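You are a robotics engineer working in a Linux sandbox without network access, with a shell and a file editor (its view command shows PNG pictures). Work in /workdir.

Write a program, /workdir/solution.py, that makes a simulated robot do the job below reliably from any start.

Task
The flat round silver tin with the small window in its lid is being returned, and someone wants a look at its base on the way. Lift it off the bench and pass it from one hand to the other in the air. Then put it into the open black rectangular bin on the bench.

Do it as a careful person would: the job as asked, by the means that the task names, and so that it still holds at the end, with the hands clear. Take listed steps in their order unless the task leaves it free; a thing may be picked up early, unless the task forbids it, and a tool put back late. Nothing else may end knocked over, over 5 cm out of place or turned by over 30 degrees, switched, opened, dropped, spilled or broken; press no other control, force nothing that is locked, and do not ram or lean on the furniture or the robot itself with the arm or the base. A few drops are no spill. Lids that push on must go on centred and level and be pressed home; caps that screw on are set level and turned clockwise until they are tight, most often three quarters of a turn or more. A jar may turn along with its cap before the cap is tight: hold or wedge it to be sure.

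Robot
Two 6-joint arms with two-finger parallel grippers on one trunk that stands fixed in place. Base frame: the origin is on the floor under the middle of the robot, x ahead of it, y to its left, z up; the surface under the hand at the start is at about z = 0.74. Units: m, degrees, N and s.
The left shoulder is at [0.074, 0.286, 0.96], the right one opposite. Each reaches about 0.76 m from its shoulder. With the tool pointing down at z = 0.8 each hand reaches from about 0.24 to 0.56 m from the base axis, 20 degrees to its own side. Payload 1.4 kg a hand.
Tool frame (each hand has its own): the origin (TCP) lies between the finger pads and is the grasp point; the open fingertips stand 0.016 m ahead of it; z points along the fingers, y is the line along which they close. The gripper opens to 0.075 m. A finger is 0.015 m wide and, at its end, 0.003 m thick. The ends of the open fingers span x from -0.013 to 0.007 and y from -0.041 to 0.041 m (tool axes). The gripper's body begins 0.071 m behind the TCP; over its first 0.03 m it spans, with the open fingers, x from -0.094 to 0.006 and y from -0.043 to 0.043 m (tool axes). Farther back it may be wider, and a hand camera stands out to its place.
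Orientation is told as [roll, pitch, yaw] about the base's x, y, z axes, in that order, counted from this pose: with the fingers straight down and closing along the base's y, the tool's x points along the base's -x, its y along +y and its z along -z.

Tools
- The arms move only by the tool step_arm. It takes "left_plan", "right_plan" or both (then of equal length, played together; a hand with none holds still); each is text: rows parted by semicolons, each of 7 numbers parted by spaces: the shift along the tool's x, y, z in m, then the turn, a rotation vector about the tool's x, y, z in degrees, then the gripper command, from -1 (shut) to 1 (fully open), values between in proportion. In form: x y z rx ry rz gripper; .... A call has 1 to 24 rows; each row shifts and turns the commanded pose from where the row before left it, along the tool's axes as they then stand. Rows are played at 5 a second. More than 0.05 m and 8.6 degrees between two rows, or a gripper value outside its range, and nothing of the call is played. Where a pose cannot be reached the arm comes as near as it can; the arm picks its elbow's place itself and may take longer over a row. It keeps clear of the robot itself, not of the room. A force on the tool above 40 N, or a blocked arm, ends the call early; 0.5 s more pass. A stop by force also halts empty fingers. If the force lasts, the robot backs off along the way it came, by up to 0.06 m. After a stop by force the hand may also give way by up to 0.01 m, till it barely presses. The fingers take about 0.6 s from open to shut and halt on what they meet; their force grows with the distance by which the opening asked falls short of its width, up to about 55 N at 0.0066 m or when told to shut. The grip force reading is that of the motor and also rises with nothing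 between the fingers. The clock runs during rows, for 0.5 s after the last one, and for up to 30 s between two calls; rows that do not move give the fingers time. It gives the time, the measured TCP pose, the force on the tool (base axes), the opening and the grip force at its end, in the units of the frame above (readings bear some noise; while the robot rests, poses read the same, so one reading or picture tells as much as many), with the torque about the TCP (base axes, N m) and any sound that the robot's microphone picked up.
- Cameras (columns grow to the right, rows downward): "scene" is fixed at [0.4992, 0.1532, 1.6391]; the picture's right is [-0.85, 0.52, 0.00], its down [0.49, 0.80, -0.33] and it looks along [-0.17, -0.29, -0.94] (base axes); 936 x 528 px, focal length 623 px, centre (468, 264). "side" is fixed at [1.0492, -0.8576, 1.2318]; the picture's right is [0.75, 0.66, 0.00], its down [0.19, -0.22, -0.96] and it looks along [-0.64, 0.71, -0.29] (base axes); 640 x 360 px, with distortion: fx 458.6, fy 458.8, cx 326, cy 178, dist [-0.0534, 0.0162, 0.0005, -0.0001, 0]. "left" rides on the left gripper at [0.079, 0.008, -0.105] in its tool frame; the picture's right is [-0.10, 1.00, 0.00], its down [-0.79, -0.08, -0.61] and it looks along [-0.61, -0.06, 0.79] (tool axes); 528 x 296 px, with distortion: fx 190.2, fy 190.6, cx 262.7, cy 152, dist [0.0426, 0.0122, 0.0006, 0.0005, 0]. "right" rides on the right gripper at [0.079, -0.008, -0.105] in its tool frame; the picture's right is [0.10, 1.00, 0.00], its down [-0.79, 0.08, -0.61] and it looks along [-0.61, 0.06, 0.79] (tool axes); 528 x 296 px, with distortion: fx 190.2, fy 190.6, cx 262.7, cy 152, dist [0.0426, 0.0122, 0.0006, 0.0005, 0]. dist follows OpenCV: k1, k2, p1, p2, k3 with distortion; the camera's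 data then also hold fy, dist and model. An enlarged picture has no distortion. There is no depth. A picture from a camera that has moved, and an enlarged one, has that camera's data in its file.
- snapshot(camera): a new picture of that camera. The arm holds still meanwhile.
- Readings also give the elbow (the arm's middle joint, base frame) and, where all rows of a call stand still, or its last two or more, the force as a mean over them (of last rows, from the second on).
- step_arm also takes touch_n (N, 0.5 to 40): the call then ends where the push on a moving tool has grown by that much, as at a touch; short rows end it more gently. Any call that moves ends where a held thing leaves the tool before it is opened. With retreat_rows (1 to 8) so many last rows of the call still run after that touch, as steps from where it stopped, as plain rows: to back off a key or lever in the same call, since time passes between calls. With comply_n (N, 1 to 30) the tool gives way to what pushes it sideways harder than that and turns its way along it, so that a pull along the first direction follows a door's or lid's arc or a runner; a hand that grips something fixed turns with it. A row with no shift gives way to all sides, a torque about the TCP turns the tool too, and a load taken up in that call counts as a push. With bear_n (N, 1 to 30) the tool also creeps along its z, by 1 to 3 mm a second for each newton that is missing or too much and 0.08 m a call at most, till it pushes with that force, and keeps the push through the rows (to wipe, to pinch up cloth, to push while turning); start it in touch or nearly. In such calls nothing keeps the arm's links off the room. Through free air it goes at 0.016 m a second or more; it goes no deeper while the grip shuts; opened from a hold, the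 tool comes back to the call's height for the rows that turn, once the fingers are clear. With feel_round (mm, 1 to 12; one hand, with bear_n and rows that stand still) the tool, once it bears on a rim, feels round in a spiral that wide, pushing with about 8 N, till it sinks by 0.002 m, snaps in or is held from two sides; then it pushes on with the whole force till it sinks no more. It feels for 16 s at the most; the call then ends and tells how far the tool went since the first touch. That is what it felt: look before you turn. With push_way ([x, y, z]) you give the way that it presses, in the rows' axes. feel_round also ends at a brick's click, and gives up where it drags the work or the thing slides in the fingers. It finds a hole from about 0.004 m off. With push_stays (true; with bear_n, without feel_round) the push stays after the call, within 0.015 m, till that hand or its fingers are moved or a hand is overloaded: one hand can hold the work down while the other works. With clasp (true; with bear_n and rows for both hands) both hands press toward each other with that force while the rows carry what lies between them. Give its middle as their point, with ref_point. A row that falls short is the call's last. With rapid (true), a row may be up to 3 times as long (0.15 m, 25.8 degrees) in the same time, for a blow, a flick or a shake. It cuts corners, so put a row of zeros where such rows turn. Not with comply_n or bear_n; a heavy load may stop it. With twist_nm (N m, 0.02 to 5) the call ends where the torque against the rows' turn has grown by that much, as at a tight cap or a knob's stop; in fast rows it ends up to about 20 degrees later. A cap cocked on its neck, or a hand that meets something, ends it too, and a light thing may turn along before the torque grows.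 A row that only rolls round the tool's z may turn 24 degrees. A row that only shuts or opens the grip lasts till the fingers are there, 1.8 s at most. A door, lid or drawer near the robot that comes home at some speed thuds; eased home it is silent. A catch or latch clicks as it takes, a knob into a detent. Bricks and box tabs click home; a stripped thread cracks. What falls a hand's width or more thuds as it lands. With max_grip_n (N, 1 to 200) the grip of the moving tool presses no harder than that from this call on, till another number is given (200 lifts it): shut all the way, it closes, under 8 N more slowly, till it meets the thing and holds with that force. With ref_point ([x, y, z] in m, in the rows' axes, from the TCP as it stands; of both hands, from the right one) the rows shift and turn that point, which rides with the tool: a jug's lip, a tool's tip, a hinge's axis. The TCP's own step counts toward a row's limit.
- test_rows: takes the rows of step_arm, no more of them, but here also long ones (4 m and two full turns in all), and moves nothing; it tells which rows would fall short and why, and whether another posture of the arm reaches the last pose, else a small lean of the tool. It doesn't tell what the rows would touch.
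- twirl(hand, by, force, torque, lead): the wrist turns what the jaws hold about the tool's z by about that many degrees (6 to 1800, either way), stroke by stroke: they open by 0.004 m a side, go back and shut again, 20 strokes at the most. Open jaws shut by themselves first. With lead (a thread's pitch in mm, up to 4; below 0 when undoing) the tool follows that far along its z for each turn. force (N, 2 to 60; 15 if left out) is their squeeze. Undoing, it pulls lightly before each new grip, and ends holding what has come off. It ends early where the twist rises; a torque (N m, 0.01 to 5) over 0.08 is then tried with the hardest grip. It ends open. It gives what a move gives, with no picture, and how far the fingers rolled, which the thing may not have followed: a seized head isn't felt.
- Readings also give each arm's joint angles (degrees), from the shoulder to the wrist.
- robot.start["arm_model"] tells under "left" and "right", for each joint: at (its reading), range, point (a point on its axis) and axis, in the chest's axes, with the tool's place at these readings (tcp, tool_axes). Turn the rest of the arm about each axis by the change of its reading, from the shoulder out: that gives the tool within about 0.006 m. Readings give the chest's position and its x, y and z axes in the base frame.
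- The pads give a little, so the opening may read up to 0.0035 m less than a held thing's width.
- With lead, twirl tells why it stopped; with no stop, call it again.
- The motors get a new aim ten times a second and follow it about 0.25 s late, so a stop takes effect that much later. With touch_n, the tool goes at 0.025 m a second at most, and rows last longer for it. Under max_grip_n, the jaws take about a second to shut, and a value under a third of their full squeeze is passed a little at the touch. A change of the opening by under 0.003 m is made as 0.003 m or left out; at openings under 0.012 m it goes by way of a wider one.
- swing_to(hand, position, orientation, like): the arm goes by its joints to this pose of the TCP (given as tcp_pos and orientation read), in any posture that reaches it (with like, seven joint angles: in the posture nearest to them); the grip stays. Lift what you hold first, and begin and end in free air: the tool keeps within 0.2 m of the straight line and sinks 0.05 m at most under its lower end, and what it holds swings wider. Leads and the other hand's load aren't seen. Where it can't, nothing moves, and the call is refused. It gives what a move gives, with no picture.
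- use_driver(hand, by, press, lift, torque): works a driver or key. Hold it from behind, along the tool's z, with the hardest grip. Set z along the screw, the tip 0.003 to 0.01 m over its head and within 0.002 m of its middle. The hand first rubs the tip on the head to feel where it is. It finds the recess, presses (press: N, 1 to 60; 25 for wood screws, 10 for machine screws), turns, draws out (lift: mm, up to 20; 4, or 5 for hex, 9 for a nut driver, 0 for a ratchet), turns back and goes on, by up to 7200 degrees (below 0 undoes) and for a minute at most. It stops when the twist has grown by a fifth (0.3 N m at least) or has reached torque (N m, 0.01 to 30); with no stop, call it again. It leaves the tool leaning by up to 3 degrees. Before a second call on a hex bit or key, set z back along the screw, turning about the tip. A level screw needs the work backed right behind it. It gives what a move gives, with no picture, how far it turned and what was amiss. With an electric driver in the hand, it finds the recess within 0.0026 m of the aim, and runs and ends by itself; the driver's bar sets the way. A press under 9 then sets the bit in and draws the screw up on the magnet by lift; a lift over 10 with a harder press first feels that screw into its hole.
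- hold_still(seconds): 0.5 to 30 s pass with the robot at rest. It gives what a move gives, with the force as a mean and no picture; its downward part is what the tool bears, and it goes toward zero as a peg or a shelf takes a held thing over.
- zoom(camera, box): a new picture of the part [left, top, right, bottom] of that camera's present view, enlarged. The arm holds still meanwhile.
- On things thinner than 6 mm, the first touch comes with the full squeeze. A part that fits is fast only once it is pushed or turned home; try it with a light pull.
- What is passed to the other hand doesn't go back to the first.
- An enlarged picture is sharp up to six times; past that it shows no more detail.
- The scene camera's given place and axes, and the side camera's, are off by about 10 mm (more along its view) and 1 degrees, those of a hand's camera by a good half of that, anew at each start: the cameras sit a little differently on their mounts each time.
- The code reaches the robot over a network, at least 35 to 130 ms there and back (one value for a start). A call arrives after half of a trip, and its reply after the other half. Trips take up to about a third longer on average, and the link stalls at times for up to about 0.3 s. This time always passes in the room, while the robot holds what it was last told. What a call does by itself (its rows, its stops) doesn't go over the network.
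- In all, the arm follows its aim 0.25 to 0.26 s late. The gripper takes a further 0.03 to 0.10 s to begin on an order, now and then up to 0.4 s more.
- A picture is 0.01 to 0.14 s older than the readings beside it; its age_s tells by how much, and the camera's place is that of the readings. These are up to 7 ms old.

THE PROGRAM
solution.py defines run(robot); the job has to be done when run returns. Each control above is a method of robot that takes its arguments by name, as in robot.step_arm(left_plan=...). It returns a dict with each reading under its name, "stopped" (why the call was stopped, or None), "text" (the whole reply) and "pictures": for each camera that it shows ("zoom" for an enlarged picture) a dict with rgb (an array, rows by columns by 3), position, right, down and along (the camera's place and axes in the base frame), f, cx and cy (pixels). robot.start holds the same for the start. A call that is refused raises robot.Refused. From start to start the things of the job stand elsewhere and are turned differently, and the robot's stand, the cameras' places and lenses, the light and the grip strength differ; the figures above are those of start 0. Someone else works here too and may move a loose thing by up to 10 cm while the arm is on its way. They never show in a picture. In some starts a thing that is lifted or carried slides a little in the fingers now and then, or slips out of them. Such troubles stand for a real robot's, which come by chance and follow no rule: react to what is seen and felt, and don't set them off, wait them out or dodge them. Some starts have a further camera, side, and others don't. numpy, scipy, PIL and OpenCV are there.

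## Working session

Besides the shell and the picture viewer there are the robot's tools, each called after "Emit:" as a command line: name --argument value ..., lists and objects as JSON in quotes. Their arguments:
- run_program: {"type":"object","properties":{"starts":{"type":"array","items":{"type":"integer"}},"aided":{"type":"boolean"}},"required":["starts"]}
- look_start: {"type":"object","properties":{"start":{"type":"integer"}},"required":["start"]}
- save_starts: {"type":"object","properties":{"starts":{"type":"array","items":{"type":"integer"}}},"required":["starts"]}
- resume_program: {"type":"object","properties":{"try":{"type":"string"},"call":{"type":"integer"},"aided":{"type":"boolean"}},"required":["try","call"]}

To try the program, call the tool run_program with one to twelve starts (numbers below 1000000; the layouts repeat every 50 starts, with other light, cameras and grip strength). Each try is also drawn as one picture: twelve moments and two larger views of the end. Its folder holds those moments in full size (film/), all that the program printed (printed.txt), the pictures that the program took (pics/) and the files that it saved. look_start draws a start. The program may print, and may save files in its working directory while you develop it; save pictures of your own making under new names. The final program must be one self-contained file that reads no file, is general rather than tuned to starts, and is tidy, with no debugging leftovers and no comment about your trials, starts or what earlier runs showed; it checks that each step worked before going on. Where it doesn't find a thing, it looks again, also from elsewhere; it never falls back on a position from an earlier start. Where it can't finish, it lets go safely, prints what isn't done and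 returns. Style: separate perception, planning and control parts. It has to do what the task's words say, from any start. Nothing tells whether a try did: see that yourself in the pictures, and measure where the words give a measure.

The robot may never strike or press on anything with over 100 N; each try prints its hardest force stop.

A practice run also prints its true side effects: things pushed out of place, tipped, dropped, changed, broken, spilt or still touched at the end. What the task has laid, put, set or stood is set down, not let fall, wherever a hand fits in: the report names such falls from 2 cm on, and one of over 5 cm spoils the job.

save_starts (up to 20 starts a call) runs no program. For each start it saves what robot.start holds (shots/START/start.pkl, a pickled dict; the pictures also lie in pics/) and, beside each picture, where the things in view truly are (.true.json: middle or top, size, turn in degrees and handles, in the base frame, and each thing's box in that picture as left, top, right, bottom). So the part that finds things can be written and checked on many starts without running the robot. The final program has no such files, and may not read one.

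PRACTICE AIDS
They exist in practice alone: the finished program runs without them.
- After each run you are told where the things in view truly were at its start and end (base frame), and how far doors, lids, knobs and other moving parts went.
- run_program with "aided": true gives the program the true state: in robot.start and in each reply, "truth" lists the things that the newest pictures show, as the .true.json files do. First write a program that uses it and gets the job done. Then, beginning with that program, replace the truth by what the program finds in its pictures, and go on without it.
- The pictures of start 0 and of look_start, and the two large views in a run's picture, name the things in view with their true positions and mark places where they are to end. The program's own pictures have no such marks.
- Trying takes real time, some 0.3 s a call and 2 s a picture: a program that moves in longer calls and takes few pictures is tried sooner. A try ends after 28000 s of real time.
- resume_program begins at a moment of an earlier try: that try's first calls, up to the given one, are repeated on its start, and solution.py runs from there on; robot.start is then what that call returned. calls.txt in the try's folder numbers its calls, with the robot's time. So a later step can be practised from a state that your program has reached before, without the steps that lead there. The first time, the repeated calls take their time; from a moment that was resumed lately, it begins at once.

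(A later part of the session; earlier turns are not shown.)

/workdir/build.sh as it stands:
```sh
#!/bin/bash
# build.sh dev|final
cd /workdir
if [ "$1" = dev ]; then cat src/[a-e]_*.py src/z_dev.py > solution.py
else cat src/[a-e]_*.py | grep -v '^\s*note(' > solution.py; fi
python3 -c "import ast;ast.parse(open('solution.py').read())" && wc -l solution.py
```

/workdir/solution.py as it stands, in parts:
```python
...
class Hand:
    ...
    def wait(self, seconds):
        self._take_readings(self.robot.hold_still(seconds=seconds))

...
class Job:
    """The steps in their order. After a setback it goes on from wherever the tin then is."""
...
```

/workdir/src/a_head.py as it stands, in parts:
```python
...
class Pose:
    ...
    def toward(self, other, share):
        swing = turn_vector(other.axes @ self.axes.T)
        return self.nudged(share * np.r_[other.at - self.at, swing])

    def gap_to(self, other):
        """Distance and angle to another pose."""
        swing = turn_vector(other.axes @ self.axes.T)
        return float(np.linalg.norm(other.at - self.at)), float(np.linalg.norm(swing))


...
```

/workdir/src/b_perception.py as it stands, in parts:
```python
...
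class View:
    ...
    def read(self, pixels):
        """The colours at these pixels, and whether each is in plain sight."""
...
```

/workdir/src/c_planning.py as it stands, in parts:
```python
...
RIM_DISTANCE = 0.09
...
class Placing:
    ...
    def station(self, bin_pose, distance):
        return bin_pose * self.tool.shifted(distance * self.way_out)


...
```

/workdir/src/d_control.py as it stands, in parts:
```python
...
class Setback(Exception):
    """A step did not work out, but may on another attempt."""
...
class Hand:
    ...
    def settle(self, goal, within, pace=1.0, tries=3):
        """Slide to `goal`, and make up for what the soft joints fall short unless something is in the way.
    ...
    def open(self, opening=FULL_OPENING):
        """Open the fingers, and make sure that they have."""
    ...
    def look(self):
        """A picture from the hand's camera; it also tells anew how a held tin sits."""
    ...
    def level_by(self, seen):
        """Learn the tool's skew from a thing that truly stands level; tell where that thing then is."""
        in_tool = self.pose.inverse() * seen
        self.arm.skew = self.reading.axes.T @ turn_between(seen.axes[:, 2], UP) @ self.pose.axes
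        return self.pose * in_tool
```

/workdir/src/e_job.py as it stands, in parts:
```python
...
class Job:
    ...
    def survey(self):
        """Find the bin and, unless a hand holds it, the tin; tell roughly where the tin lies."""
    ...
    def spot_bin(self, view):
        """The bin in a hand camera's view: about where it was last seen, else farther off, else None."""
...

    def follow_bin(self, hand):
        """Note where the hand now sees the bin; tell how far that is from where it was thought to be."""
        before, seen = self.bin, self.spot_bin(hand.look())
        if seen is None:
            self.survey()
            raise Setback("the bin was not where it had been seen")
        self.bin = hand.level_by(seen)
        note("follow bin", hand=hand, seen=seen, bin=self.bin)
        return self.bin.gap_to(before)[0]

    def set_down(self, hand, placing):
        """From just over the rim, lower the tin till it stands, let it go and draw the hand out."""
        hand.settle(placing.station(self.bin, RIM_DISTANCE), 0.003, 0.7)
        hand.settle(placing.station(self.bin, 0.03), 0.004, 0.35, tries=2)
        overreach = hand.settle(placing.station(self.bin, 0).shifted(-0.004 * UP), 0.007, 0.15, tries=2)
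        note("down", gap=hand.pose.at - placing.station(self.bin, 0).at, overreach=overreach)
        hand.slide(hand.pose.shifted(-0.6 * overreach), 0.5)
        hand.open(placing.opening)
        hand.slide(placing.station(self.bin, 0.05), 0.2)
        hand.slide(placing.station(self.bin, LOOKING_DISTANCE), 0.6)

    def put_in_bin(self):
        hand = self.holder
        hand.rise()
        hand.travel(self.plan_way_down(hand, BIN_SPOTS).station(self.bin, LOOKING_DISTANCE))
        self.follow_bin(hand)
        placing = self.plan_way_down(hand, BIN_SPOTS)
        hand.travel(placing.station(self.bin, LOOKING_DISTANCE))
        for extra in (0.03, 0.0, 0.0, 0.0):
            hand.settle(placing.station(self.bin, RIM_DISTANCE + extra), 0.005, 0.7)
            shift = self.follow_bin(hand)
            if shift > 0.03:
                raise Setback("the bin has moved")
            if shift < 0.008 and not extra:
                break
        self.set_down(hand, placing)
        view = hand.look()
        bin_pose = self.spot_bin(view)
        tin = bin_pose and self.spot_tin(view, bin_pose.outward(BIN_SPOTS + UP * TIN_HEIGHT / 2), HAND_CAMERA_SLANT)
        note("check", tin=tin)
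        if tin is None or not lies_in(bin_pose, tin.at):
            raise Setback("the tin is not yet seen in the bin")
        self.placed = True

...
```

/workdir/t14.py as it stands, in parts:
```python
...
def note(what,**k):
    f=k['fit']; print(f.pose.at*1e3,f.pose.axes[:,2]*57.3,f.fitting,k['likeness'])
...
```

```bash
cd /workdir && python3 - <<'E'
s=open('src/e_job.py').read()
a=s.index("    def follow_bin("); b=s.index("    def set_down(")
s=s[:a]+'''    def follow_bin(self, hand):
        """Blend what the hand now sees of the bin into what is known; tell whether the bin has stayed."""
        seen = self.spot_bin(hand.look())
        if seen is None:
            self.survey()
            raise Setback("the bin was not where it had been seen")
        note("seen bin", seen=seen)
        seen = hand.level_by(seen)
        stayed = self.bin.gap_to(seen)[0] < 0.028
        self.bin = self.bin.toward(seen, 0.4) if stayed else seen
        note("follow bin", hand=hand, seen=seen, bin=self.bin)
        return stayed

'''+s[b:]
s=s.replace('''        for extra in (0.03, 0.0, 0.0, 0.0):
            hand.settle(placing.station(self.bin, RIM_DISTANCE + extra), 0.005, 0.7)
            shift = self.follow_bin(hand)
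            if shift > 0.03:
                raise Setback("the bin has moved")
            if shift < 0.008 and not extra:
                break
''','''        for distance in (RIM_DISTANCE + 0.03, RIM_DISTANCE):
            hand.settle(placing.station(self.bin, distance), 0.005, 0.7)
            if not self.follow_bin(hand):
                raise Setback("the bin has moved")
''')
open('src/e_job.py','w').write(s)
E
for r in runs/0{06,07,08,09,10,11}_*; do grep -B3 "SETBACK why=the tin slipped" $r/dev.txt 2>/dev/null | grep -v "##" | cut -c1-75 | awk -v r=$r '{printf "%s %s | ", (NR==1?r:""), $0} END{if(NR)print ""}' | sed 's/{[^}]*}//g; s/  */ /g; s/F \[[^|]*|/|/g' ; done
```

```text
runs/007_start7 14 t 15.3 step r rows 1 at [ 550.6 -215. 750. ] | 15 t 16.4 hold r rows 1 at [ 550.6 -215. 750. ] | 16 t 19.4 step r rows 6 at [ 548.4 -216.6 876.2] | 
runs/009_start19 15 t 16.5 step r rows 1 at [ 419.2 -214.9 770. ] | 16 t 17.6 hold r rows 1 at [ 419.3 -214.9 770. ] | 17 t 20.5 step r rows 3 at [ 416.7 -216. 807.2] | 
runs/009_start25 12 t 15.3 hold r rows 1 at [513.8 1.9 768. ] | 13 t 16.5 step r rows 3 at [508.6 -1.6 789.4] | 14 t 19.1 step r rows 5 at [452.1 -37.7 883.1] | 
runs/009_start45 14 t 17.2 hold r rows 1 at [498.4 -67.1 765.2] | 15 t 18.4 step r rows 3 at [491.7 -69.6 788.1] | 16 t 21.2 step r rows 4 at [ 436.3 -100.4 880.9] | 
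runs/010_start12 18 t 19.2 step r rows 3 at [404.8 -70.1 799. ] | 19 t 20.6 step r rows 4 at [ 350.1 -107.1 885.5] | 20 t 22.6 hold r rows 1 at [ 349.6 -106.7 885.3] | 
runs/011_start20 19 t 20.0 hold r rows 1 at [ 550.1 -130.7 761.9] | 20 t 21.2 step r rows 3 at [ 540.5 -133. 781.2] | 21 t 23.6 step r rows 5 at [ 507.2 -144.2 846.1] | 
runs/011_start26 14 t 17.0 hold r rows 1 at [ 546.3 -106.9 758.4] | 15 t 18.2 step r rows 3 at [ 537.6 -109.9 779.1] | 16 t 20.5 step r rows 4 at [ 492.4 -128. 861.7] | 
```

```bash
cd /workdir && cat > fault_show.py <<'E'

_done=[]
def _drop(hand):
    if not _done:
        _done.append(1); hand.robot.step_arm(**{f"{hand.side}_plan": "0 0 0 0 0 0 1; 0 0 0 0 0 0 1"}); hand.robot.step_arm(**{f"{hand.side}_plan": "0 0 0 0 0 0 -1"}); hand.wait(0.5)
_show=Job.show_base
def show_base(self):
    _show(self); _drop(self.holder)
Job.show_base=show_base
E
cat > fault_pass.py <<'E'

_done=[]
def _drop(hand):
    if not _done:
        _done.append(1); hand.robot.step_arm(**{f"{hand.side}_plan": "0 0 0 0 0 0 1; 0 0 0 0 0 0 1"}); hand.robot.step_arm(**{f"{hand.side}_plan": "0 0 0 0 0 0 -1"}); hand.wait(0.5)
_pass=Job.pass_over
def pass_over(self):
    _pass(self); _drop(self.holder)
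Job.pass_over=pass_over
E
./build.sh dev && cat fault_pass.py >> solution.py
```

```text
1434 solution.py
```

Emit:
run_program --starts '[31,33,34,37]' --aided true

```text
start 31: the program ran to its end; ended at 126 s after 78 calls; force stops 0; side effects: none; picture: runs/012_start31/film.png
truly, at the start (base frame, m): desiccant tin middle [0.517, -0.238, 0.752], turned 112.0 degrees; returns bin middle [0.539, 0.089, 0.775], turned 101.0 degrees
truly, at the end (base frame, m): desiccant tin middle [0.538, 0.085, 0.756], turned 164.0 degrees; returns bin middle [0.539, 0.089, 0.775], turned 101.0 degrees; white test lead middle [0.601, 0.374, 0.743]; lithium cell middle [0.618, -0.32, 0.749], turned -83.0 degrees; keystone jack middle [0.616, -0.42, 0.755], turned -98.0 degrees; keystone jack middle [0.617, -0.451, 0.755], turned -107.0 degrees; white lead second plug middle [0.582, 0.523, 0.746], turned 0.0 degrees; keystone jack middle [0.621, -0.488, 0.755], turned -114.0 degrees; lithium cell middle [0.662, -0.32, 0.749], turned -88.0 degrees; white lead first plug middle [0.622, 0.498, 0.746], turned 0.0 degrees; keystone jack middle [0.668, -0.422, 0.755], turned -108.0 degrees; green test lead middle [0.671, 0.374, 0.743]; keystone jack middle [0.666, -0.455, 0.755], turned -97.0 degrees; jacks bin middle [0.665, -0.46, 0.762], turned -90.0 degrees; keystone jack middle [0.67, -0.491, 0.755], turned -65.0 degrees; green lead second plug middle [0.652, 0.523, 0.746], turned 0.0 degrees
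truly, parts that move: insert press power switch turns from -24 (shut) to 24 (open) degrees: -24 at the start, -24 to -24 on the way, -24 at the end; insert press handle slides from 0 (shut) to 62 (open) mm: -0 at the start, -0 to -0 on the way, -0 at the end
Setback: the tin slipped out of the left hand.
Done: the tin was passed from hand to hand and lies in the bin.

start 33: the program ran to its end; ended at 126 s after 84 calls; force stops 0; side effects: none; picture: runs/012_start33/film.png
truly, at the start (base frame, m): desiccant tin middle [0.577, -0.155, 0.752], turned -92.0 degrees; returns bin middle [0.485, 0.097, 0.775], turned -68.0 degrees; lithium cell middle [0.568, -0.37, 0.749], turned -83.0 degrees
truly, at the end (base frame, m): desiccant tin middle [0.49, 0.087, 0.756], turned 0.0 degrees; returns bin middle [0.485, 0.097, 0.775], turned -68.0 degrees; white test lead middle [0.551, 0.324, 0.743]; lithium cell middle [0.568, -0.37, 0.749], turned -83.0 degrees; keystone jack middle [0.566, -0.47, 0.755], turned -98.0 degrees; lithium cell middle [0.612, -0.37, 0.749], turned -88.0 degrees; keystone jack middle [0.567, -0.501, 0.755], turned -107.0 degrees; green test lead middle [0.621, 0.324, 0.743]; keystone jack middle [0.571, -0.537, 0.755], turned -114.0 degrees; keystone jack middle [0.618, -0.472, 0.755], turned -108.0 degrees; lithium cell middle [0.656, -0.37, 0.749], turned -93.0 degrees; keystone jack middle [0.616, -0.505, 0.755], turned -97.0 degrees; green lead first plug middle [0.642, 0.448, 0.746], turned 0.0 degrees; jacks bin middle [0.615, -0.51, 0.762], turned -90.0 degrees; keystone jack middle [0.62, -0.541, 0.755], turned -65.0 degrees; lithium cell middle [0.7, -0.37, 0.749], turned -98.0 degrees
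truly, parts that move: insert press power switch turns from -24 (shut) to 24 (open) degrees: -24 at the start, -24 to -24 on the way, -24 at the end; insert press handle slides from 0 (shut) to 62 (open) mm: -0 at the start, -0 to -0 on the way, -0 at the end; cell tester test button slides from 0 (shut) to 3 (open) mm: -0 at the start, -0 to -0 on the way, -0 at the end
Setback: the tin slipped out of the left hand.
Done: the tin was passed from hand to hand and lies in the bin.

start 34: the program ran to its end; ended at 125 s after 86 calls; force stops 0; side effects: none; picture: runs/012_start34/film.png
truly, at the start (base frame, m): desiccant tin middle [0.575, -0.202, 0.752], turned -156.0 degrees; returns bin middle [0.488, 0.066, 0.775], turned 28.0 degrees; keystone jack middle [0.567, -0.451, 0.755], turned -107.0 degrees; keystone jack middle [0.571, -0.487, 0.755], turned -114.0 degrees; keystone jack middle [0.566, -0.42, 0.755], turned -98.0 degrees
truly, at the end (base frame, m): desiccant tin middle [0.501, 0.064, 0.756], turned 90.0 degrees; returns bin middle [0.488, 0.066, 0.775], turned 28.0 degrees; white test lead middle [0.551, 0.374, 0.743]; lithium cell middle [0.568, -0.32, 0.749], turned -83.0 degrees; keystone jack middle [0.566, -0.42, 0.755], turned -98.0 degrees; keystone jack middle [0.567, -0.451, 0.755], turned -107.0 degrees; white lead second plug middle [0.532, 0.523, 0.746], turned 0.0 degrees; lithium cell middle [0.612, -0.32, 0.749], turned -88.0 degrees; keystone jack middle [0.571, -0.487, 0.755], turned -114.0 degrees; white lead first plug middle [0.572, 0.498, 0.746], turned 0.0 degrees; green test lead middle [0.621, 0.374, 0.743]; keystone jack middle [0.618, -0.422, 0.755], turned -108.0 degrees; keystone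 jack middle [0.616, -0.455, 0.755], turned -97.0 degrees; jacks bin middle [0.615, -0.46, 0.762], turned -90.0 degrees; lithium cell middle [0.656, -0.32, 0.749], turned -93.0 degrees; keystone jack middle [0.62, -0.491, 0.755], turned -65.0 degrees
truly, parts that move: cell tester test button slides from 0 (shut) to 3 (open) mm: -0 at the start, -0 to -0 on the way, -0 at the end; insert press power switch turns from -24 (shut) to 24 (open) degrees: -24 at the start, -24 to -24 on the way, -24 at the end; insert press handle slides from 0 (shut) to 62 (open) mm: -0 at the start, -0 to -0 on the way, -0 at the end
Setback: the tin slipped out of the left hand.
Done: the tin was passed from hand to hand and lies in the bin.

start 37: the program ran to its end; ended at 145 s after 97 calls; force stops 0; side effects: none; picture: runs/012_start37/film.png
truly, at the start (base frame, m): desiccant tin middle [0.59, -0.13, 0.752], turned -116.0 degrees; returns bin middle [0.408, 0.157, 0.775], turned -173.0 degrees; lithium cell middle [0.518, -0.27, 0.749], turned -83.0 degrees; lithium cell middle [0.562, -0.27, 0.749], turned -88.0 degrees; keystone jack middle [0.516, -0.37, 0.755], turned -98.0 degrees; keystone jack middle [0.517, -0.401, 0.755], turned -107.0 degrees; lithium cell middle [0.606, -0.27, 0.749], turned -93.0 degrees; keystone jack middle [0.568, -0.372, 0.755], turned -108.0 degrees; white test lead middle [0.501, 0.424, 0.743]; keystone jack middle [0.521, -0.437, 0.755], turned -114.0 degrees; keystone jack middle [0.566, -0.405, 0.755], turned -97.0 degrees; jacks bin middle [0.565, -0.41, 0.762], turned -90.0 degrees; lithium cell middle [0.65, -0.27, 0.749], turned -98.0 degrees
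truly, at the end (base frame, m): desiccant tin middle [0.428, 0.15, 0.756], turned 124.0 degrees; returns bin middle [0.408, 0.157, 0.775], turned -173.0 degrees; keystone jack middle [0.516, -0.37, 0.755], turned -98.0 degrees; keystone jack middle [0.517, -0.401, 0.755], turned -107.0 degrees; lithium cell middle [0.518, -0.27, 0.749], turned -83.0 degrees; white test lead middle [0.501, 0.424, 0.743]; keystone jack middle [0.521, -0.437, 0.755], turned -114.0 degrees; keystone jack middle [0.568, -0.372, 0.755], turned -108.0 degrees; lithium cell middle [0.562, -0.27, 0.749], turned -88.0 degrees; keystone jack middle [0.566, -0.405, 0.755], turned -97.0 degrees; jacks bin middle [0.565, -0.41, 0.762], turned -90.0 degrees; keystone jack middle [0.57, -0.441, 0.755], turned -65.0 degrees; green test lead middle [0.571, 0.424, 0.743]; lithium cell middle [0.606, -0.27, 0.749], turned -93.0 degrees; white lead second plug middle [0.482, 0.573, 0.746], turned 0.0 degrees; white lead first plug middle [0.522, 0.548, 0.746], turned 0.0 degrees
truly, parts that move: cell tester test button slides from 0 (shut) to 3 (open) mm: -0 at the start, -0 to -0 on the way, -0 at the end; insert press power switch turns from -24 (shut) to 24 (open) degrees: -24 at the start, -24 to -24 on the way, -24 at the end; insert press handle slides from 0 (shut) to 62 (open) mm: -0 at the start, -0 to -0 on the way, -0 at the end
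Setback: the tin slipped out of the left hand.
Setback: the tin slipped out of the left hand.
Done: the tin was passed from hand to hand and lies in the bin.
```

```bash
cd /workdir && cut -c1-190 runs/012_start37/dev.txt | sed -n '58,112p'
```

```text
 46 t 56.5 step l rows 2  at [387.4 -44.6 921.1] F [-1.2, 0.7, 1.6] w 74.9/74.9 q [ 27  31 117 -28  37  59] {'heard': 'thud'}
 47 t 59.6 step l rows 1  at [387.5 -44.6 920.6] F [-0.6, 1.0, 0.3] w 0.0/74.9 q [ 27  31 117 -28  37  58] 
 48 t 60.7 hold r rows 1 {'seconds': 0.5} at [ 329.7 -329.3  977.1] F [-0.2, 0.2, -2.3] w 0.0/74.9 q [ -8  -9 114  56  86  -7] 
## SETBACK why=the tin slipped out of the left hand
 49 t 63.6 step l rows 12  at [329.9 326.3 974.7] F [1.3, -1.1, -2.5] w 74.9/74.9 q [ -6  -4 109  61  88  -6] 
 50 snapshot {'camera': 'scene'} 
## survey bin=([396.1 165.2 740. ] z[ 0.   0.  57.3] yaw 6) tin=[ 387.  -129.2  752.5] lid_up=False
 51 t 68.6 step l rows 11  at [338.6 -62.3 876.6] F [2.0, -1.6, 0.6] w 74.9/74.9 q [ 53  23 105  17  90  -1] 
 52 snapshot {'camera': 'left'} 
## size up hand=([339.1 -63.1 877. ] z[ 19.5 -25.5 -47.5] yaw 127) skew [ 0.2  1.1 -0.2] tin=([ 401.4 -145.5  752.7] z[-0.   0.  57.3] yaw 0) bin=([410.6 148.9 740.2] z[ 0.   0.  57.3] yaw 6
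 53 t 70.8 step l rows 1  at [352.4 -80.4 871.6] F [1.1, -1.5, 0.9] w 74.9/74.9 q [ 53  28 100  16  90   0] 
 54 t 72.2 step l rows 4  at [ 380.  -114.8  790.6] F [-5.5, 5.8, 3.0] w 74.9/74.9 q [52 45 91  8 90  0] 
 55 snapshot {'camera': 'left'} 
## line up hand=([ 380.1 -115.5  790.5] z[ 20. -26. -47.] yaw 128) skew [ 0.4  0.8 -0.3] tin=[ 404.4 -143.8  755.3]
 56 t 73.3 hold r rows 1 {'seconds': 0.5} at [ 330.2 -329.5  977.6] F [0.7, 0.0, -2.1] w 74.9/74.9 q [ -8  -9 113  56  86  -7] 
 57 t 74.1 step l rows 1  at [ 383.5 -118.8  794.2] F [-3.1, 4.2, 1.4] w 74.9/74.9 q [52 45 90  8 90  0] 
 58 t 74.9 step l rows 1  at [ 383.3 -116.9  792.3] F [0.9, -3.2, 1.2] w 74.9/74.9 q [52 45 91  8 90  0] 
 59 snapshot {'camera': 'left'} 
## line up hand=([ 383.7 -117.3  792.2] z[ 20.4 -26.4 -46.6] yaw 128) skew [ 0.4  0.6 -0.2] tin=[ 405.  -143.4  755.7]
 60 t 76.6 step l rows 5  at [ 400.9 -138.2  766.4] F [-3.2, 5.4, 1.1] w 74.9/74.9 q [52 54 82  8 90  0] 
 61 t 77.7 step l rows 1 {'max_grip_n': 35} at [ 401.5 -138.9  766.3] F [-3.8, 2.4, 1.0] w 64.7/74.9 q [52 54 81  8 90  0] 
 62 t 78.8 hold r rows 1 {'seconds': 0.5} at [ 330.3 -329.6  977.9] F [1.1, 0.5, -0.4] w 64.7/74.9 q [ -8  -9 113  56  86  -7] 
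 63 t 80.0 step l rows 3  at [ 395.7 -132.4  785.4] F [-4.5, 3.2, -1.2] w 64.7/74.9 q [52 51 80 15 90  0] 
 64 t 82.1 step l rows 4  at [359.9 -84.6 885.5] F [-2.7, 3.7, -0.7] w 35.6/74.9 q [52 27 98 17 90 -1] {'stopped': 'stopped in row 4 (left hand): the held thing left the tool; the commanded 
## SETBACK why=the tin slipped out of the left hand
 65 t 85.1 step l rows 12  at [333.8 330.8 979.7] F [3.8, -0.3, 1.7] w 74.9/74.9 q [ -6  -5 108  60  89  -6] 
 66 snapshot {'camera': 'scene'} tin [0.36, -0.083, 0.752] yaw 74.0 tilt 180 bin [0.408, 0.157, 0.775] yaw -173.0 tilt 0
## survey bin=([396.1 165.3 740. ] z[ 0.   0.  57.3] yaw 6) tin=[346.  -71.4 752.5] lid_up=False
 67 t 89.8 step l rows 10  at [293.5  -9.6 877.2] F [-0.7, 2.2, 1.5] w 74.9/74.9 q [ 53   9 124  12  90   0] 
 68 snapshot {'camera': 'left'} tin [0.36, -0.083, 0.752] yaw 74.0 tilt 180 bin [0.408, 0.157, 0.775] yaw -173.0 tilt 0
## size up hand=([293.9 -10.1 877.2] z[ 19.4 -26.4 -47. ] yaw 128) skew [ 0.5  0.8 -0.4] tin=([358.7 -87.5 752.5] z[-0.   0.  57.3] yaw -0) bin=([408.8 149.2 740. ] z[ 0.   0.  57.3] yaw 6) 
 69 t 91.8 step l rows 1  at [305.  -21.1 867.1] F [-0.1, 0.3, 0.2] w 74.9/74.9 q [ 53  14 120  11  91   0] 
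 70 t 93.2 step l rows 4  at [337.6 -59.8 791.9] F [-4.7, 5.0, 2.1] w 74.9/74.9 q [ 53  33 113  -1  91   0] 
 71 snapshot {'camera': 'left'} tin [0.36, -0.083, 0.752] yaw 74.0 tilt 180 bin [0.408, 0.157, 0.775] yaw -173.0 tilt 0
## line up hand=([338.  -60.4 792.2] z[ 20.3 -25.8 -46.9] yaw 127) skew [ 0.3  0.5 -0.2] tin=[362.6 -85.6 754.8]
 72 t 94.4 hold r rows 1 {'seconds': 0.5} at [ 330.3 -329.3  977.8] F [-1.1, 0.4, -0.1] w 74.9/74.9 q [ -8  -9 113  56  86  -7] 
 73 t 95.2 step l rows 1  at [341.5 -57.3 792.5] F [-2.9, 1.6, 1.2] w 74.9/74.9 q [ 52  33 113  -1  91  -1] 
 74 snapshot {'camera': 'left'} tin [0.36, -0.083, 0.752] yaw 74.0 tilt 180 bin [0.408, 0.157, 0.775] yaw -173.0 tilt 0
## line up hand=([341.7 -57.9 792.5] z[ 20.5 -25.7 -47. ] yaw 127) skew [ 0.3  0.5 -0.2] tin=[362.4 -86.2 754.9]
 75 t 96.8 step l rows 5  at [359.9 -81.5 765.5] F [-3.3, 3.7, 2.2] w 74.9/74.9 q [ 52  42 105  -2  91  -1] 
 76 t 98.0 step l rows 1 {'max_grip_n': 35} at [360.8 -82.5 764.8] F [-2.1, 2.8, 1.2] w 64.4/74.9 q [ 52  42 104  -2  91  -1] 
 77 t 99.0 hold r rows 1 {'seconds': 0.5} at [ 330.4 -329.3  977.8] F [0.4, 0.4, -0.3] w 64.4/74.9 q [ -8  -9 113  56  86  -7] 
 78 t100.2 step l rows 3  at [358.5 -79.6 792. ] F [-0.8, 0.6, -3.7] w 64.4/74.9 q [ 52  38 103   5  91  -1] 
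 79 t101.6 step l rows 4  at [317.1 -25.3 878.9] F [3.6, -5.0, -0.6] w 64.4/74.9 q [ 52  14 117  12  90  -1] 
 80 snapshot {'camera': 'left'} tin [0.316, -0.027, 0.863] yaw 74.0 tilt 179 bin [0.408, 0.157, 0.775] yaw -173.0 tilt 0
## held held=([ 3.8 -0.  12.9] z[-32.4   0.6 -47.3] yaw -180) was=([ 1.8 -0.  11.7] z[-32.9   0.6 -46.9] yaw -180) tin=([320.2 -29.  866.4] z[-0.6  1.3 57.3] yaw -52)
## placing room=0.0224 tool=([410.4 141.3 769.7] z[ 32.6   3.8 -46.9] yaw -173) held=([ 3.8 -0.  12.9] z[-32.4   0.6 -47.3] yaw -180)
 81 t114.9 step l rows 8  at [356.9 133.6 930.6] F [3.1, -5.0, 0.0] w 64.0/74.9 q [ 36  -1 120  33 112  36] 
 82 snapshot {'camera': 'left'} tin [0.359, 0.133, 0.914] yaw 132.0 tilt 177 bin [0.408, 0.157, 0.775] yaw -173.0 tilt 0
## held held=([ 7.1 -0.  14. ] z[-31.4   0.6 -47.9] yaw -180) was=([ 3.8 -0.  12.9] z[-32.4   0.6 -47.3] yaw -180) tin=([358.9 134.  915.5] z[-1.4  1.1 57.3] yaw 6)
## seen bin seen=([403.7 159.8 741.6] z[ 0.9  0.  57.3] yaw 5)
## follow bin hand=([356.7 134.  931. ] z[ 33.1   2.7 -46.7] yaw -174) skew [ 0.3 -0.4 -0.2] seen=([406.8 160.  742.4] z[-0.  -0.  57.3] yaw 5) bin=([408.  153.5 741. ] z[ 0.   0.  57.3] yaw
## placing room=0.0230 tool=([416.5 146.7 774.1] z[ 32.8  -1.6 -46.9] yaw 177) held=([ 7.1 -0.  14. ] z[-31.4   0.6 -47.9] yaw -180)
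 83 t128.1 step l rows 2  at [364.2 152.5 935.8] F [2.3, -1.8, 0.3] w 64.0/74.9 q [ 31  -3 121  32 106  24] 
 84 t129.1 step l rows 2  at [382.5 147.6 894.2] F [-0.5, -0.3, 1.5] w 64.0/74.9 q [ 30   3 125  20 106  24] 
```

View /workdir/runs/011_start29/film.png

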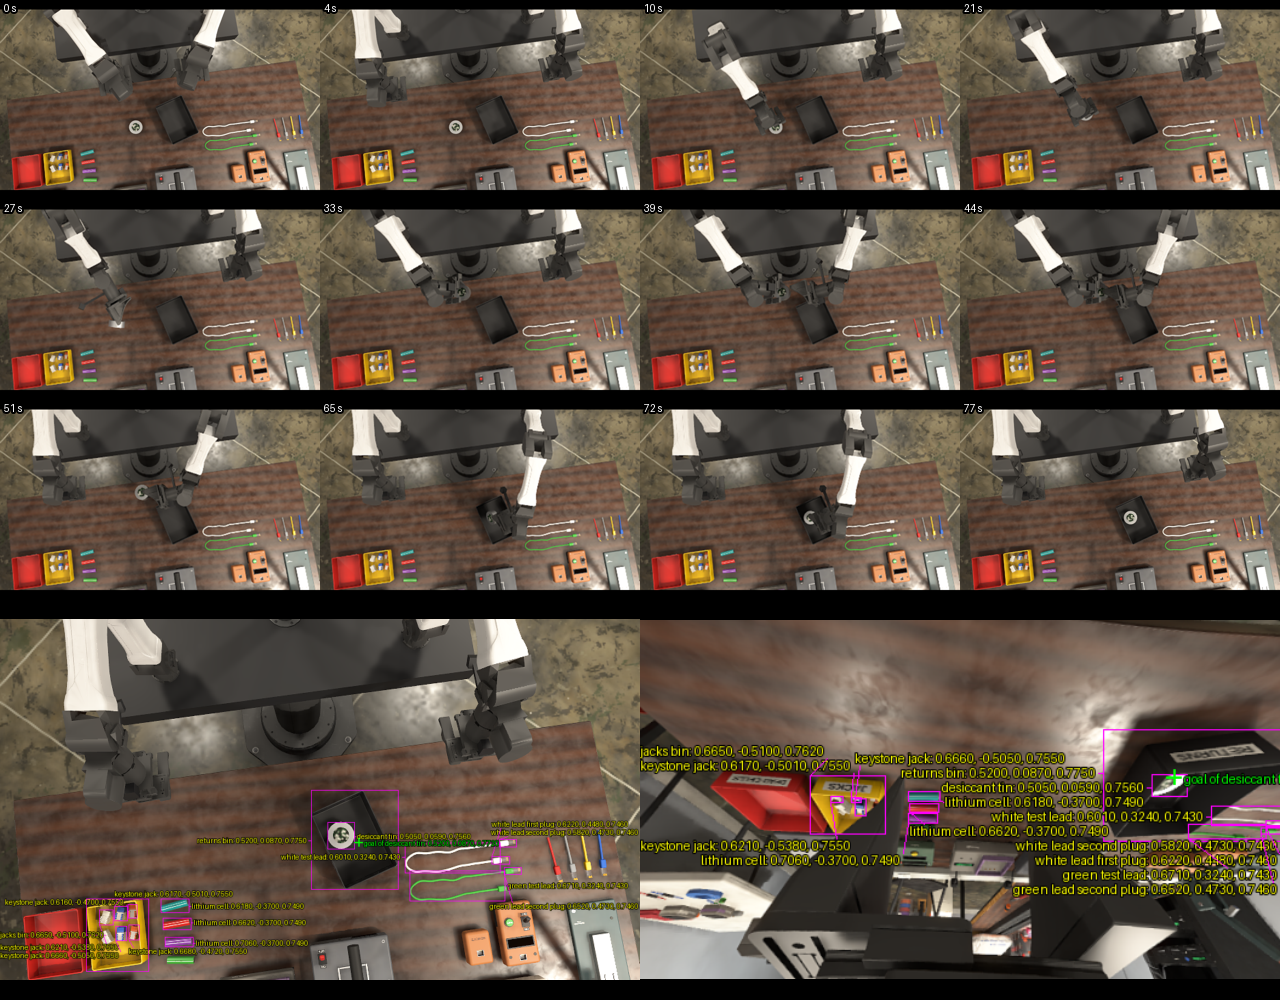

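```bash
cd /workdir && ./build.sh dev && cat fault_show.py >> solution.py
```

```text
1434 solution.py
```

Emit:
run_program --starts '[38,40,41,42]' --aided true

```text
start 38: the program ran to its end; ended at 108 s after 78 calls; force stops 0; side effects: none; picture: runs/013_start38/film.png
truly, at the start (base frame, m): desiccant tin middle [0.461, -0.253, 0.752], turned -123.0 degrees; returns bin middle [0.43, 0.133, 0.775], turned -179.0 degrees; keystone jack middle [0.566, -0.47, 0.755], turned -98.0 degrees; keystone jack middle [0.567, -0.501, 0.755], turned -107.0 degrees; keystone jack middle [0.571, -0.537, 0.755], turned -114.0 degrees; lithium cell middle [0.568, -0.37, 0.749], turned -83.0 degrees; keystone jack middle [0.616, -0.505, 0.755], turned -97.0 degrees; jacks bin middle [0.615, -0.51, 0.762], turned -90.0 degrees; keystone jack middle [0.618, -0.472, 0.755], turned -108.0 degrees
truly, at the end (base frame, m): desiccant tin middle [0.41, 0.119, 0.756], turned 85.0 degrees; returns bin middle [0.43, 0.133, 0.775], turned -179.0 degrees; white test lead middle [0.551, 0.324, 0.743]; lithium cell middle [0.568, -0.37, 0.749], turned -83.0 degrees; white lead second plug middle [0.532, 0.473, 0.746], turned 0.0 degrees; keystone jack middle [0.566, -0.47, 0.755], turned -98.0 degrees; white lead first plug middle [0.572, 0.448, 0.746], turned 0.0 degrees; lithium cell middle [0.612, -0.37, 0.749], turned -88.0 degrees; keystone jack middle [0.567, -0.501, 0.755], turned -107.0 degrees; green test lead middle [0.621, 0.324, 0.743]; green lead second plug middle [0.602, 0.473, 0.746], turned 0.0 degrees; keystone jack middle [0.571, -0.537, 0.755], turned -114.0 degrees; keystone jack middle [0.618, -0.472, 0.755], turned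 -108.0 degrees; lithium cell middle [0.656, -0.37, 0.749], turned -93.0 degrees; keystone jack middle [0.616, -0.505, 0.755], turned -97.0 degrees; green lead first plug middle [0.642, 0.448, 0.746], turned 0.0 degrees
truly, parts that move: insert press power switch turns from -24 (shut) to 24 (open) degrees: -24 at the start, -24 to -24 on the way, -24 at the end; insert press handle slides from 0 (shut) to 62 (open) mm: -0 at the start, -0 to -0 on the way, -0 at the end; cell tester test button slides from 0 (shut) to 3 (open) mm: -0 at the start, -0 to -0 on the way, -0 at the end
Setback: the tin slipped out of the right hand.
Done: the tin was passed from hand to hand and lies in the bin.

start 40: the program ran to its end; ended at 40 s after 26 calls; force stops 0; side effects: desiccant was dropped, not set down; desiccant tin was let fall 17 cm into its place; picture: runs/013_start40/film.png
truly, at the start (base frame, m): desiccant tin middle [0.409, -0.158, 0.752], turned -130.0 degrees; returns bin middle [0.479, 0.027, 0.775], turned -47.0 degrees; lithium cell middle [0.568, -0.32, 0.749], turned -83.0 degrees; lithium cell middle [0.612, -0.32, 0.749], turned -88.0 degrees; keystone jack middle [0.566, -0.42, 0.755], turned -98.0 degrees
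truly, at the end (base frame, m): desiccant tin middle [0.696, -0.13, 0.752], turned -8.0 degrees; returns bin middle [0.479, 0.027, 0.775], turned -47.0 degrees; white test lead middle [0.551, 0.374, 0.743]; lithium cell middle [0.568, -0.32, 0.749], turned -83.0 degrees; keystone jack middle [0.566, -0.42, 0.755], turned -98.0 degrees; keystone jack middle [0.567, -0.451, 0.755], turned -107.0 degrees; white lead second plug middle [0.532, 0.523, 0.746], turned 0.0 degrees; lithium cell middle [0.612, -0.32, 0.749], turned -88.0 degrees; keystone jack middle [0.571, -0.487, 0.755], turned -114.0 degrees; white lead first plug middle [0.572, 0.498, 0.746], turned 0.0 degrees; green test lead middle [0.621, 0.374, 0.743]; keystone jack middle [0.618, -0.422, 0.755], turned -108.0 degrees; keystone jack middle [0.616, -0.455, 0.755], turned -97.0 degrees; jacks bin middle [0.615, -0.46, 0.762], turned -90.0 degrees; lithium cell middle [0.656, -0.32, 0.749], turned -93.0 degrees; keystone jack middle [0.62, -0.491, 0.755], turned -65.0 degrees
truly, parts that move: insert press power switch turns from -24 (shut) to 24 (open) degrees: -24 at the start, -24 to -24 on the way, -24 at the end
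Setback: the tin slipped out of the right hand.
Can't go on: the tin lies out of reach.
Not done: passing it to the other hand, putting it in the bin

start 41: the program ran to its end; ended at 150 s after 114 calls; force stops 0; side effects: none; picture: runs/013_start41/film.png
truly, at the start (base frame, m): desiccant tin middle [0.626, -0.19, 0.752], turned 122.0 degrees; returns bin middle [0.483, 0.028, 0.775], turned -129.0 degrees; lithium cell middle [0.568, -0.32, 0.749], turned -83.0 degrees; lithium cell middle [0.612, -0.32, 0.749], turned -88.0 degrees
truly, at the end (base frame, m): desiccant tin middle [0.659, -0.257, 0.773], turned 55.0 degrees; returns bin middle [0.483, 0.028, 0.775], turned -129.0 degrees; white test lead middle [0.551, 0.374, 0.743]; lithium cell middle [0.568, -0.32, 0.749], turned -83.0 degrees; keystone jack middle [0.566, -0.42, 0.755], turned -98.0 degrees; keystone jack middle [0.567, -0.451, 0.755], turned -107.0 degrees; lithium cell middle [0.612, -0.32, 0.749], turned -88.0 degrees; keystone jack middle [0.571, -0.487, 0.755], turned -114.0 degrees; white lead first plug middle [0.572, 0.498, 0.746], turned 0.0 degrees; keystone jack middle [0.618, -0.422, 0.755], turned -108.0 degrees; green test lead middle [0.621, 0.374, 0.743]; keystone jack middle [0.616, -0.455, 0.755], turned -97.0 degrees; jacks bin middle [0.615, -0.46, 0.762], turned -90.0 degrees; lithium cell middle [0.656, -0.321, 0.749], turned -93.0 degrees; keystone jack middle [0.62, -0.491, 0.755], turned -65.0 degrees; green lead second plug middle [0.602, 0.523, 0.746], turned 0.0 degrees
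truly, parts that move: insert press power switch turns from -24 (shut) to 24 (open) degrees: -24 at the start, -24 to -24 on the way, -24 at the end; cell tester test button slides from 0 (shut) to 3 (open) mm: -0 at the start, -0 to -0 on the way, -0 at the end; cable tester test button slides from 0 (shut) to 3 (open) mm: -0 at the start, -0 to -0 on the way, -0 at the end; cable tester power switch turns from -24 (shut) to 24 (open) degrees: -24 at the start, -24 to -24 on the way, -24 at the end; label printer text dial turns from 0 (shut) to 100 (open) degrees: 0 at the start, 0 to 0 on the way, 0 at the end; label printer power switch turns from -24 (shut) to 24 (open) degrees: -24 at the start, -24 to -24 on the way, -24 at the end; green lead first plug latch tab turns from 0 (shut) to 7 (open) degrees: -0 at the start, -0 to -0 on the way, -0 at the end; label printer print button slides from 0 (shut) to 3 (open) mm: -0 at the start, -0 to -0 on the way, -0 at the end
Setback: the tin slipped out of the right hand.
Setback: the tin is not where it was seen.
Setback: the tin is not where it was seen.
Setback: the tin is not where it was seen.
Setback: the tin is not where it was seen.
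Setback: the tin is not where it was seen.
Setback: the tin is not where it was seen.
Setback: the tin is not where it was seen.
Setback: the tin is not where it was seen.
Setback: the tin is not where it was seen.
Not done: passing it to the other hand, putting it in the bin

start 42: the program ran to its end; ended at 65 s after 45 calls; force stops 0; side effects: none; picture: runs/013_start42/film.png
truly, at the start (base frame, m): desiccant tin middle [0.585, -0.172, 0.752], turned -29.0 degrees; returns bin middle [0.517, 0.057, 0.775], turned 135.0 degrees; keystone jack middle [0.571, -0.437, 0.755], turned -114.0 degrees; keystone jack middle [0.567, -0.401, 0.755], turned -107.0 degrees; keystone jack middle [0.566, -0.37, 0.755], turned -98.0 degrees
truly, at the end (base frame, m): desiccant tin middle [0.646, -0.22, 0.773], turned -122.0 degrees; returns bin middle [0.517, 0.057, 0.775], turned 135.0 degrees; keystone jack middle [0.566, -0.37, 0.755], turned -98.0 degrees; keystone jack middle [0.567, -0.401, 0.755], turned -107.0 degrees; lithium cell middle [0.568, -0.27, 0.749], turned -83.0 degrees; white test lead middle [0.551, 0.424, 0.743]; keystone jack middle [0.571, -0.437, 0.755], turned -114.0 degrees; keystone jack middle [0.618, -0.372, 0.755], turned -108.0 degrees; lithium cell middle [0.612, -0.27, 0.749], turned -88.0 degrees; keystone jack middle [0.616, -0.405, 0.755], turned -97.0 degrees; jacks bin middle [0.615, -0.41, 0.762], turned -90.0 degrees; keystone jack middle [0.62, -0.441, 0.755], turned -65.0 degrees; green test lead middle [0.621, 0.424, 0.743]; white lead second plug middle [0.532, 0.573, 0.746], turned 0.0 degrees; white lead first plug middle [0.572, 0.548, 0.746], turned 0.0 degrees; lithium cell middle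 [0.656, -0.271, 0.749], turned -94.0 degrees
truly, parts that move: cell tester test button slides from 0 (shut) to 3 (open) mm: -0 at the start, -0 to -0 on the way, -0 at the end; insert press power switch turns from -24 (shut) to 24 (open) degrees: -24 at the start, -24 to -24 on the way, -24 at the end
Setback: the tin slipped out of the right hand.
Setback: the tin slipped out of the right hand.
Can't go on: the tin lies out of reach.
Not done: passing it to the other hand, putting it in the bin
```

```bash
cd /workdir && cut -c1-170 runs/013_start42/dev.txt | sed -n '22,62p'; echo; cut -c1-200 runs/013_start41/dev.txt | sed -n '24,40p'; cut -c1-200 runs/013_start40/dev.txt | tail -5
```

```text
 17 t 24.1 step r rows 8  at [ 333.1 -329.2  985.6] F [4.4, 1.3, 4.4] w 75.0/74.5 q [ -6  -6 108  61  88  -6] 
 18 snapshot {'camera': 'scene'} tin [0.572, -0.175, 0.752] yaw -28.0 tilt 0 bin [0.517, 0.057, 0.775] yaw 135.0 tilt 0
## survey bin=([526.3  46.4 740. ] z[ 0.   0.  57.3] yaw 134) tin=[ 576.6 -186.   752.5] lid_up=True
 19 t 28.1 step r rows 7  at [ 494.1 -204.1  876.4] F [1.8, 0.5, 0.6] w 75.0/74.5 q [ 12  20 110  14  89   0] 
 20 snapshot {'camera': 'right'} tin [0.572, -0.175, 0.752] yaw -28.0 tilt 0 bin [0.517, 0.057, 0.775] yaw 135.0 tilt 0
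## size up hand=([ 493.6 -202.6  876. ] z[ 31.9   7.3 -47.1] yaw -167) skew [ 0.4  1.6 -0.3] tin=([ 570.8 -172.9  752.3] z[-0.   0.  57.3] yaw 0) bin=([520.5  59.5 739.8]
 21 t 30.7 step r rows 6  at [ 525.4 -237.   870.4] F [-7.7, 1.1, -0.9] w 75.0/74.5 q [  2  32  91  32  62 -46] 
 22 t 32.1 step r rows 4  at [ 547.2 -204.4  790.3] F [-9.1, -0.2, 2.1] w 75.0/74.5 q [  5  45  90  19  63 -42] 
 23 t 32.9 step r rows 1  at [ 550.4 -201.8  790. ] F [-6.3, -0.8, -0.1] w 75.0/74.5 q [  6  45  90  19  63 -42] 
 24 snapshot {'camera': 'right'} tin [0.572, -0.175, 0.752] yaw -28.0 tilt 0 bin [0.517, 0.057, 0.775] yaw 135.0 tilt 0
## line up hand=([ 550.4 -202.   789.6] z[ 19.2  26.8 -46.8] yaw -126) skew [ 0.   1.5 -0. ] tin=[ 572.1 -173.2  753.6]
 25 t 34.2 hold r rows 1 {'seconds': 0.5} at [ 550.5 -201.6  790.2] F [-5.3, -1.1, 1.6] w 75.0/74.5 q [  6  45  90  19  63 -42] 
 26 snapshot {'camera': 'right'} tin [0.572, -0.175, 0.752] yaw -28.0 tilt 0 bin [0.517, 0.057, 0.775] yaw 135.0 tilt 0
## line up hand=([ 550.5 -201.9  789.8] z[ 19.2  26.8 -46.9] yaw -126) skew [ 0.1  1.6 -0. ] tin=[ 572.2 -172.9  753.5]
 27 t 36.0 step r rows 5  at [ 568.8 -176.4  763.5] F [-8.4, -1.6, 1.5] w 75.0/74.5 q [  8  52  83  18  64 -39] 
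 28 t 37.2 step r rows 1 {'max_grip_n': 35} at [ 569.6 -176.5  764. ] F [-6.2, -0.2, 2.0] w 75.0/64.5 q [  8  52  83  18  64 -39] 
 29 t 38.3 hold r rows 1 {'seconds': 0.5} at [ 569.6 -176.5  764. ] F [-5.5, -1.8, 1.1] w 75.0/64.5 q [  8  52  83  18  64 -39] 
 30 t 39.5 step r rows 3  at [ 565.5 -176.9  787.4] F [0.0, -0.3, -4.0] w 75.0/64.5 q [  8  50  81  24  64 -39] 
 31 t 41.2 step r rows 5  at [ 529.2 -234.4  878.2] F [5.9, 0.9, -0.7] w 75.0/64.5 q [  2  32  91  32  63 -46] 
 32 snapshot {'camera': 'right'} tin [0.531, -0.23, 0.866] yaw -28.0 tilt 2 bin [0.517, 0.057, 0.775] yaw 135.0 tilt 0
## held held=([ 1.1  0.  11.1] z[-33.1   0.6 -46.8] yaw 180) was=([ 1.7 -0.  10.9] z[-32.8   0.6 -47. ] yaw 180) tin=([ 532.6 -230.5  868.4] z[-1.3  1.2 57.3] yaw 54)
 33 t 45.0 step r rows 13  at [ 487.5 -183.7  968.6] F [4.9, 2.3, -5.5] w 75.0/64.5 q [  21   11  151  -62   89 -101] 
 34 t 47.6 hold r rows 1 {'seconds': 2.0} at [ 487.2 -183.5  969.3] F [2.3, -0.4, -3.0] w 75.0/64.5 q [  21   11  151  -62   89 -101] 
 35 t 48.8 step r rows 2  at [ 486.4 -183.6  969.5] F [1.7, -0.2, -1.2] w 75.0/74.5 q [  21   11  151  -62   89 -101] {'heard': 'thud'}
 36 t 51.8 step r rows 1  at [ 487.  -183.9  975.1] F [4.3, 1.0, -4.8] w 75.0/0.0 q [  20   11  151  -63   89 -101] 
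 37 t 53.0 hold r rows 1 {'seconds': 0.5} at [ 486.9 -183.6  975.3] F [1.5, -0.3, -2.6] w 75.0/0.0 q [  21   11  151  -63   89 -101] 
## SETBACK why=the tin slipped out of the right hand
 38 t 57.2 step r rows 18  at [ 329.3 -328.9  977.6] F [0.7, 0.9, -1.5] w 75.0/75.0 q [ -6  -6 110  60  88  -6] 
 39 snapshot {'camera': 'scene'} tin [0.646, -0.22, 0.773] yaw -122.0 tilt 90 bin [0.517, 0.057, 0.775] yaw 135.0 tilt 0
## survey bin=([526.3  46.4 740. ] z[ 0.   0.  57.3] yaw 134) tin=None lid_up=True
 40 snapshot {'camera': 'side'} tin [0.646, -0.22, 0.773] yaw -122.0 tilt 90 bin [0.517, 0.057, 0.775] yaw 135.0 tilt 0
## survey bin=([526.3  46.4 740. ] z[ 0.   0.  57.3] yaw 134) tin=None lid_up=True
 41 snapshot {'camera': 'right'} tin [0.646, -0.22, 0.773] yaw -122.0 tilt 90 bin [0.517, 0.057, 0.775] yaw 135.0 tilt 0
## survey bin=([526.3  46.4 740. ] z[ 0.   0.  57.3] yaw 134) tin=None lid_up=True
 42 t 62.5 step r rows 6  at [ 420.6 -142.8  986.8] F [-7.3, -4.7, -4.1] w 75.0/75.0 q [24 21 78 65 96 23] 
 43 snapshot {'camera': 'right'} tin [0.646, -0.22, 0.773] yaw -122.0 tilt 90 bin [0.517, 0.057, 0.775] yaw 135.0 tilt 0
## survey bin=([526.3  46.4 740. ] z[ 0.   0.  57.3] yaw 134) tin=None lid_up=True
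 44 t 65.1 step r rows 6  at [ 332.4 -328.   981. ] F [4.1, 1.4, 2.8] w 75.0/75.0 q [ -6  -5 108  60  89  -5] 
 45 snapshot {'camera': 'left'} tin [0.646, -0.22, 0.773] yaw -122.0 tilt 90 bin [0.517, 0.057, 0.775] yaw 135.0 tilt 0
## survey bin=([526.3  46.4 740. ] z[ 0.   0.  57.3] yaw 134) tin=[ 811.3 -150.   752.5] lid_up=False

 19 t 24.0 step r rows 16  at [ 490.5 -183.7  967.5] F [3.3, 0.2, -1.0] w 75.1/64.0 q [  22   11  150  -59   94 -100] 
 20 t 26.6 hold r rows 1 {'seconds': 2.0} at [ 490.4 -183.6  967.4] F [2.1, -0.1, -0.7] w 75.1/64.0 q [  22   11  150  -59   94 -100] 
 21 t 27.7 step r rows 2  at [ 490.9 -183.1  970.9] F [1.8, -0.8, -2.0] w 75.1/75.1 q [  22   11  150  -60   94 -100] {'heard': 'thud'}
 22 t 31.1 step r rows 1  at [ 491.3 -182.9  976.2] F [1.6, -0.2, -1.8] w 75.1/0.0 q [  22   11  150  -61   94 -100] 
 23 t 32.1 hold r rows 1 {'seconds': 0.5} at [ 491.2 -182.9  976.2] F [2.3, -0.1, -2.2] w 75.1/0.0 q [  22   11  150  -61   94 -100] 
## SETBACK why=the tin slipped out of the right hand
 24 t 36.3 step r rows 18  at [ 327.3 -326.3  981.3] F [-2.9, 0.9, -4.2] w 75.1/75.1 q [ -6  -2 105  65  88  -6] 
 25 snapshot {'camera': 'scene'} tin [0.659, -0.257, 0.773] yaw 55.0 tilt 90 bin [0.483, 0.028, 0.775] yaw -129.0 tilt 0
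## survey bin=([488.8   8.5 740. ] z[ 0.   0.  57.3] yaw 51) tin=None lid_up=True
 26 snapshot {'camera': 'side'} tin [0.659, -0.257, 0.773] yaw 55.0 tilt 90 bin [0.483, 0.028, 0.775] yaw -129.0 tilt 0
## survey bin=([488.8   8.5 740. ] z[ 0.   0.  57.3] yaw 51) tin=None lid_up=True
 27 snapshot {'camera': 'right'} tin [0.659, -0.257, 0.773] yaw 55.0 tilt 90 bin [0.483, 0.028, 0.775] yaw -129.0 tilt 0
## survey bin=([488.8   8.5 740. ] z[ 0.   0.  57.3] yaw 51) tin=[737.7 497.  752.5] lid_up=False
 28 t 42.3 step l rows 10  at [655.4 464.4 865.6] F [7.1, 1.4, 1.2] w 75.1/75.1 q [-16  58  51  31  90   0] 
 29 snapshot {'camera': 'left'} tin [0.659, -0.257, 0.773] yaw 55.0 tilt 90 bin [0.483, 0.028, 0.775] yaw -129.0 tilt 0
 30 t 44.0 step l rows 2  at [615.2 513.9 882.4] F [8.0, 2.8, -0.3] w 75.1/75.1 q [-22  52  59  31  87  -4] 
 31 snapshot {'camera': 'left'} tin [0.659, -0.257, 0.773] yaw 55.0 tilt 90 bin [0.483, 0.028, 0.775] yaw -129.0 tilt 0
## survey bin=([497.8  33.6 740. ] z[ 0.   0.  57.3] yaw 133) tin=None lid_up=True
 25 snapshot {'camera': 'side'} tin [0.696, -0.13, 0.752] yaw -8.0 tilt 180 bin [0.479, 0.027, 0.775] yaw -47.0 tilt 0
## survey bin=([497.8  33.6 740. ] z[ 0.   0.  57.3] yaw 133) tin=None lid_up=True
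 26 snapshot {'camera': 'right'} tin [0.696, -0.13, 0.752] yaw -8.0 tilt 180 bin [0.479, 0.027, 0.775] yaw -47.0 tilt 0
## survey bin=([497.8  33.6 740. ] z[ 0.   0.  57.3] yaw 133) tin=[ 840.  -166.   752.5] lid_up=False
```

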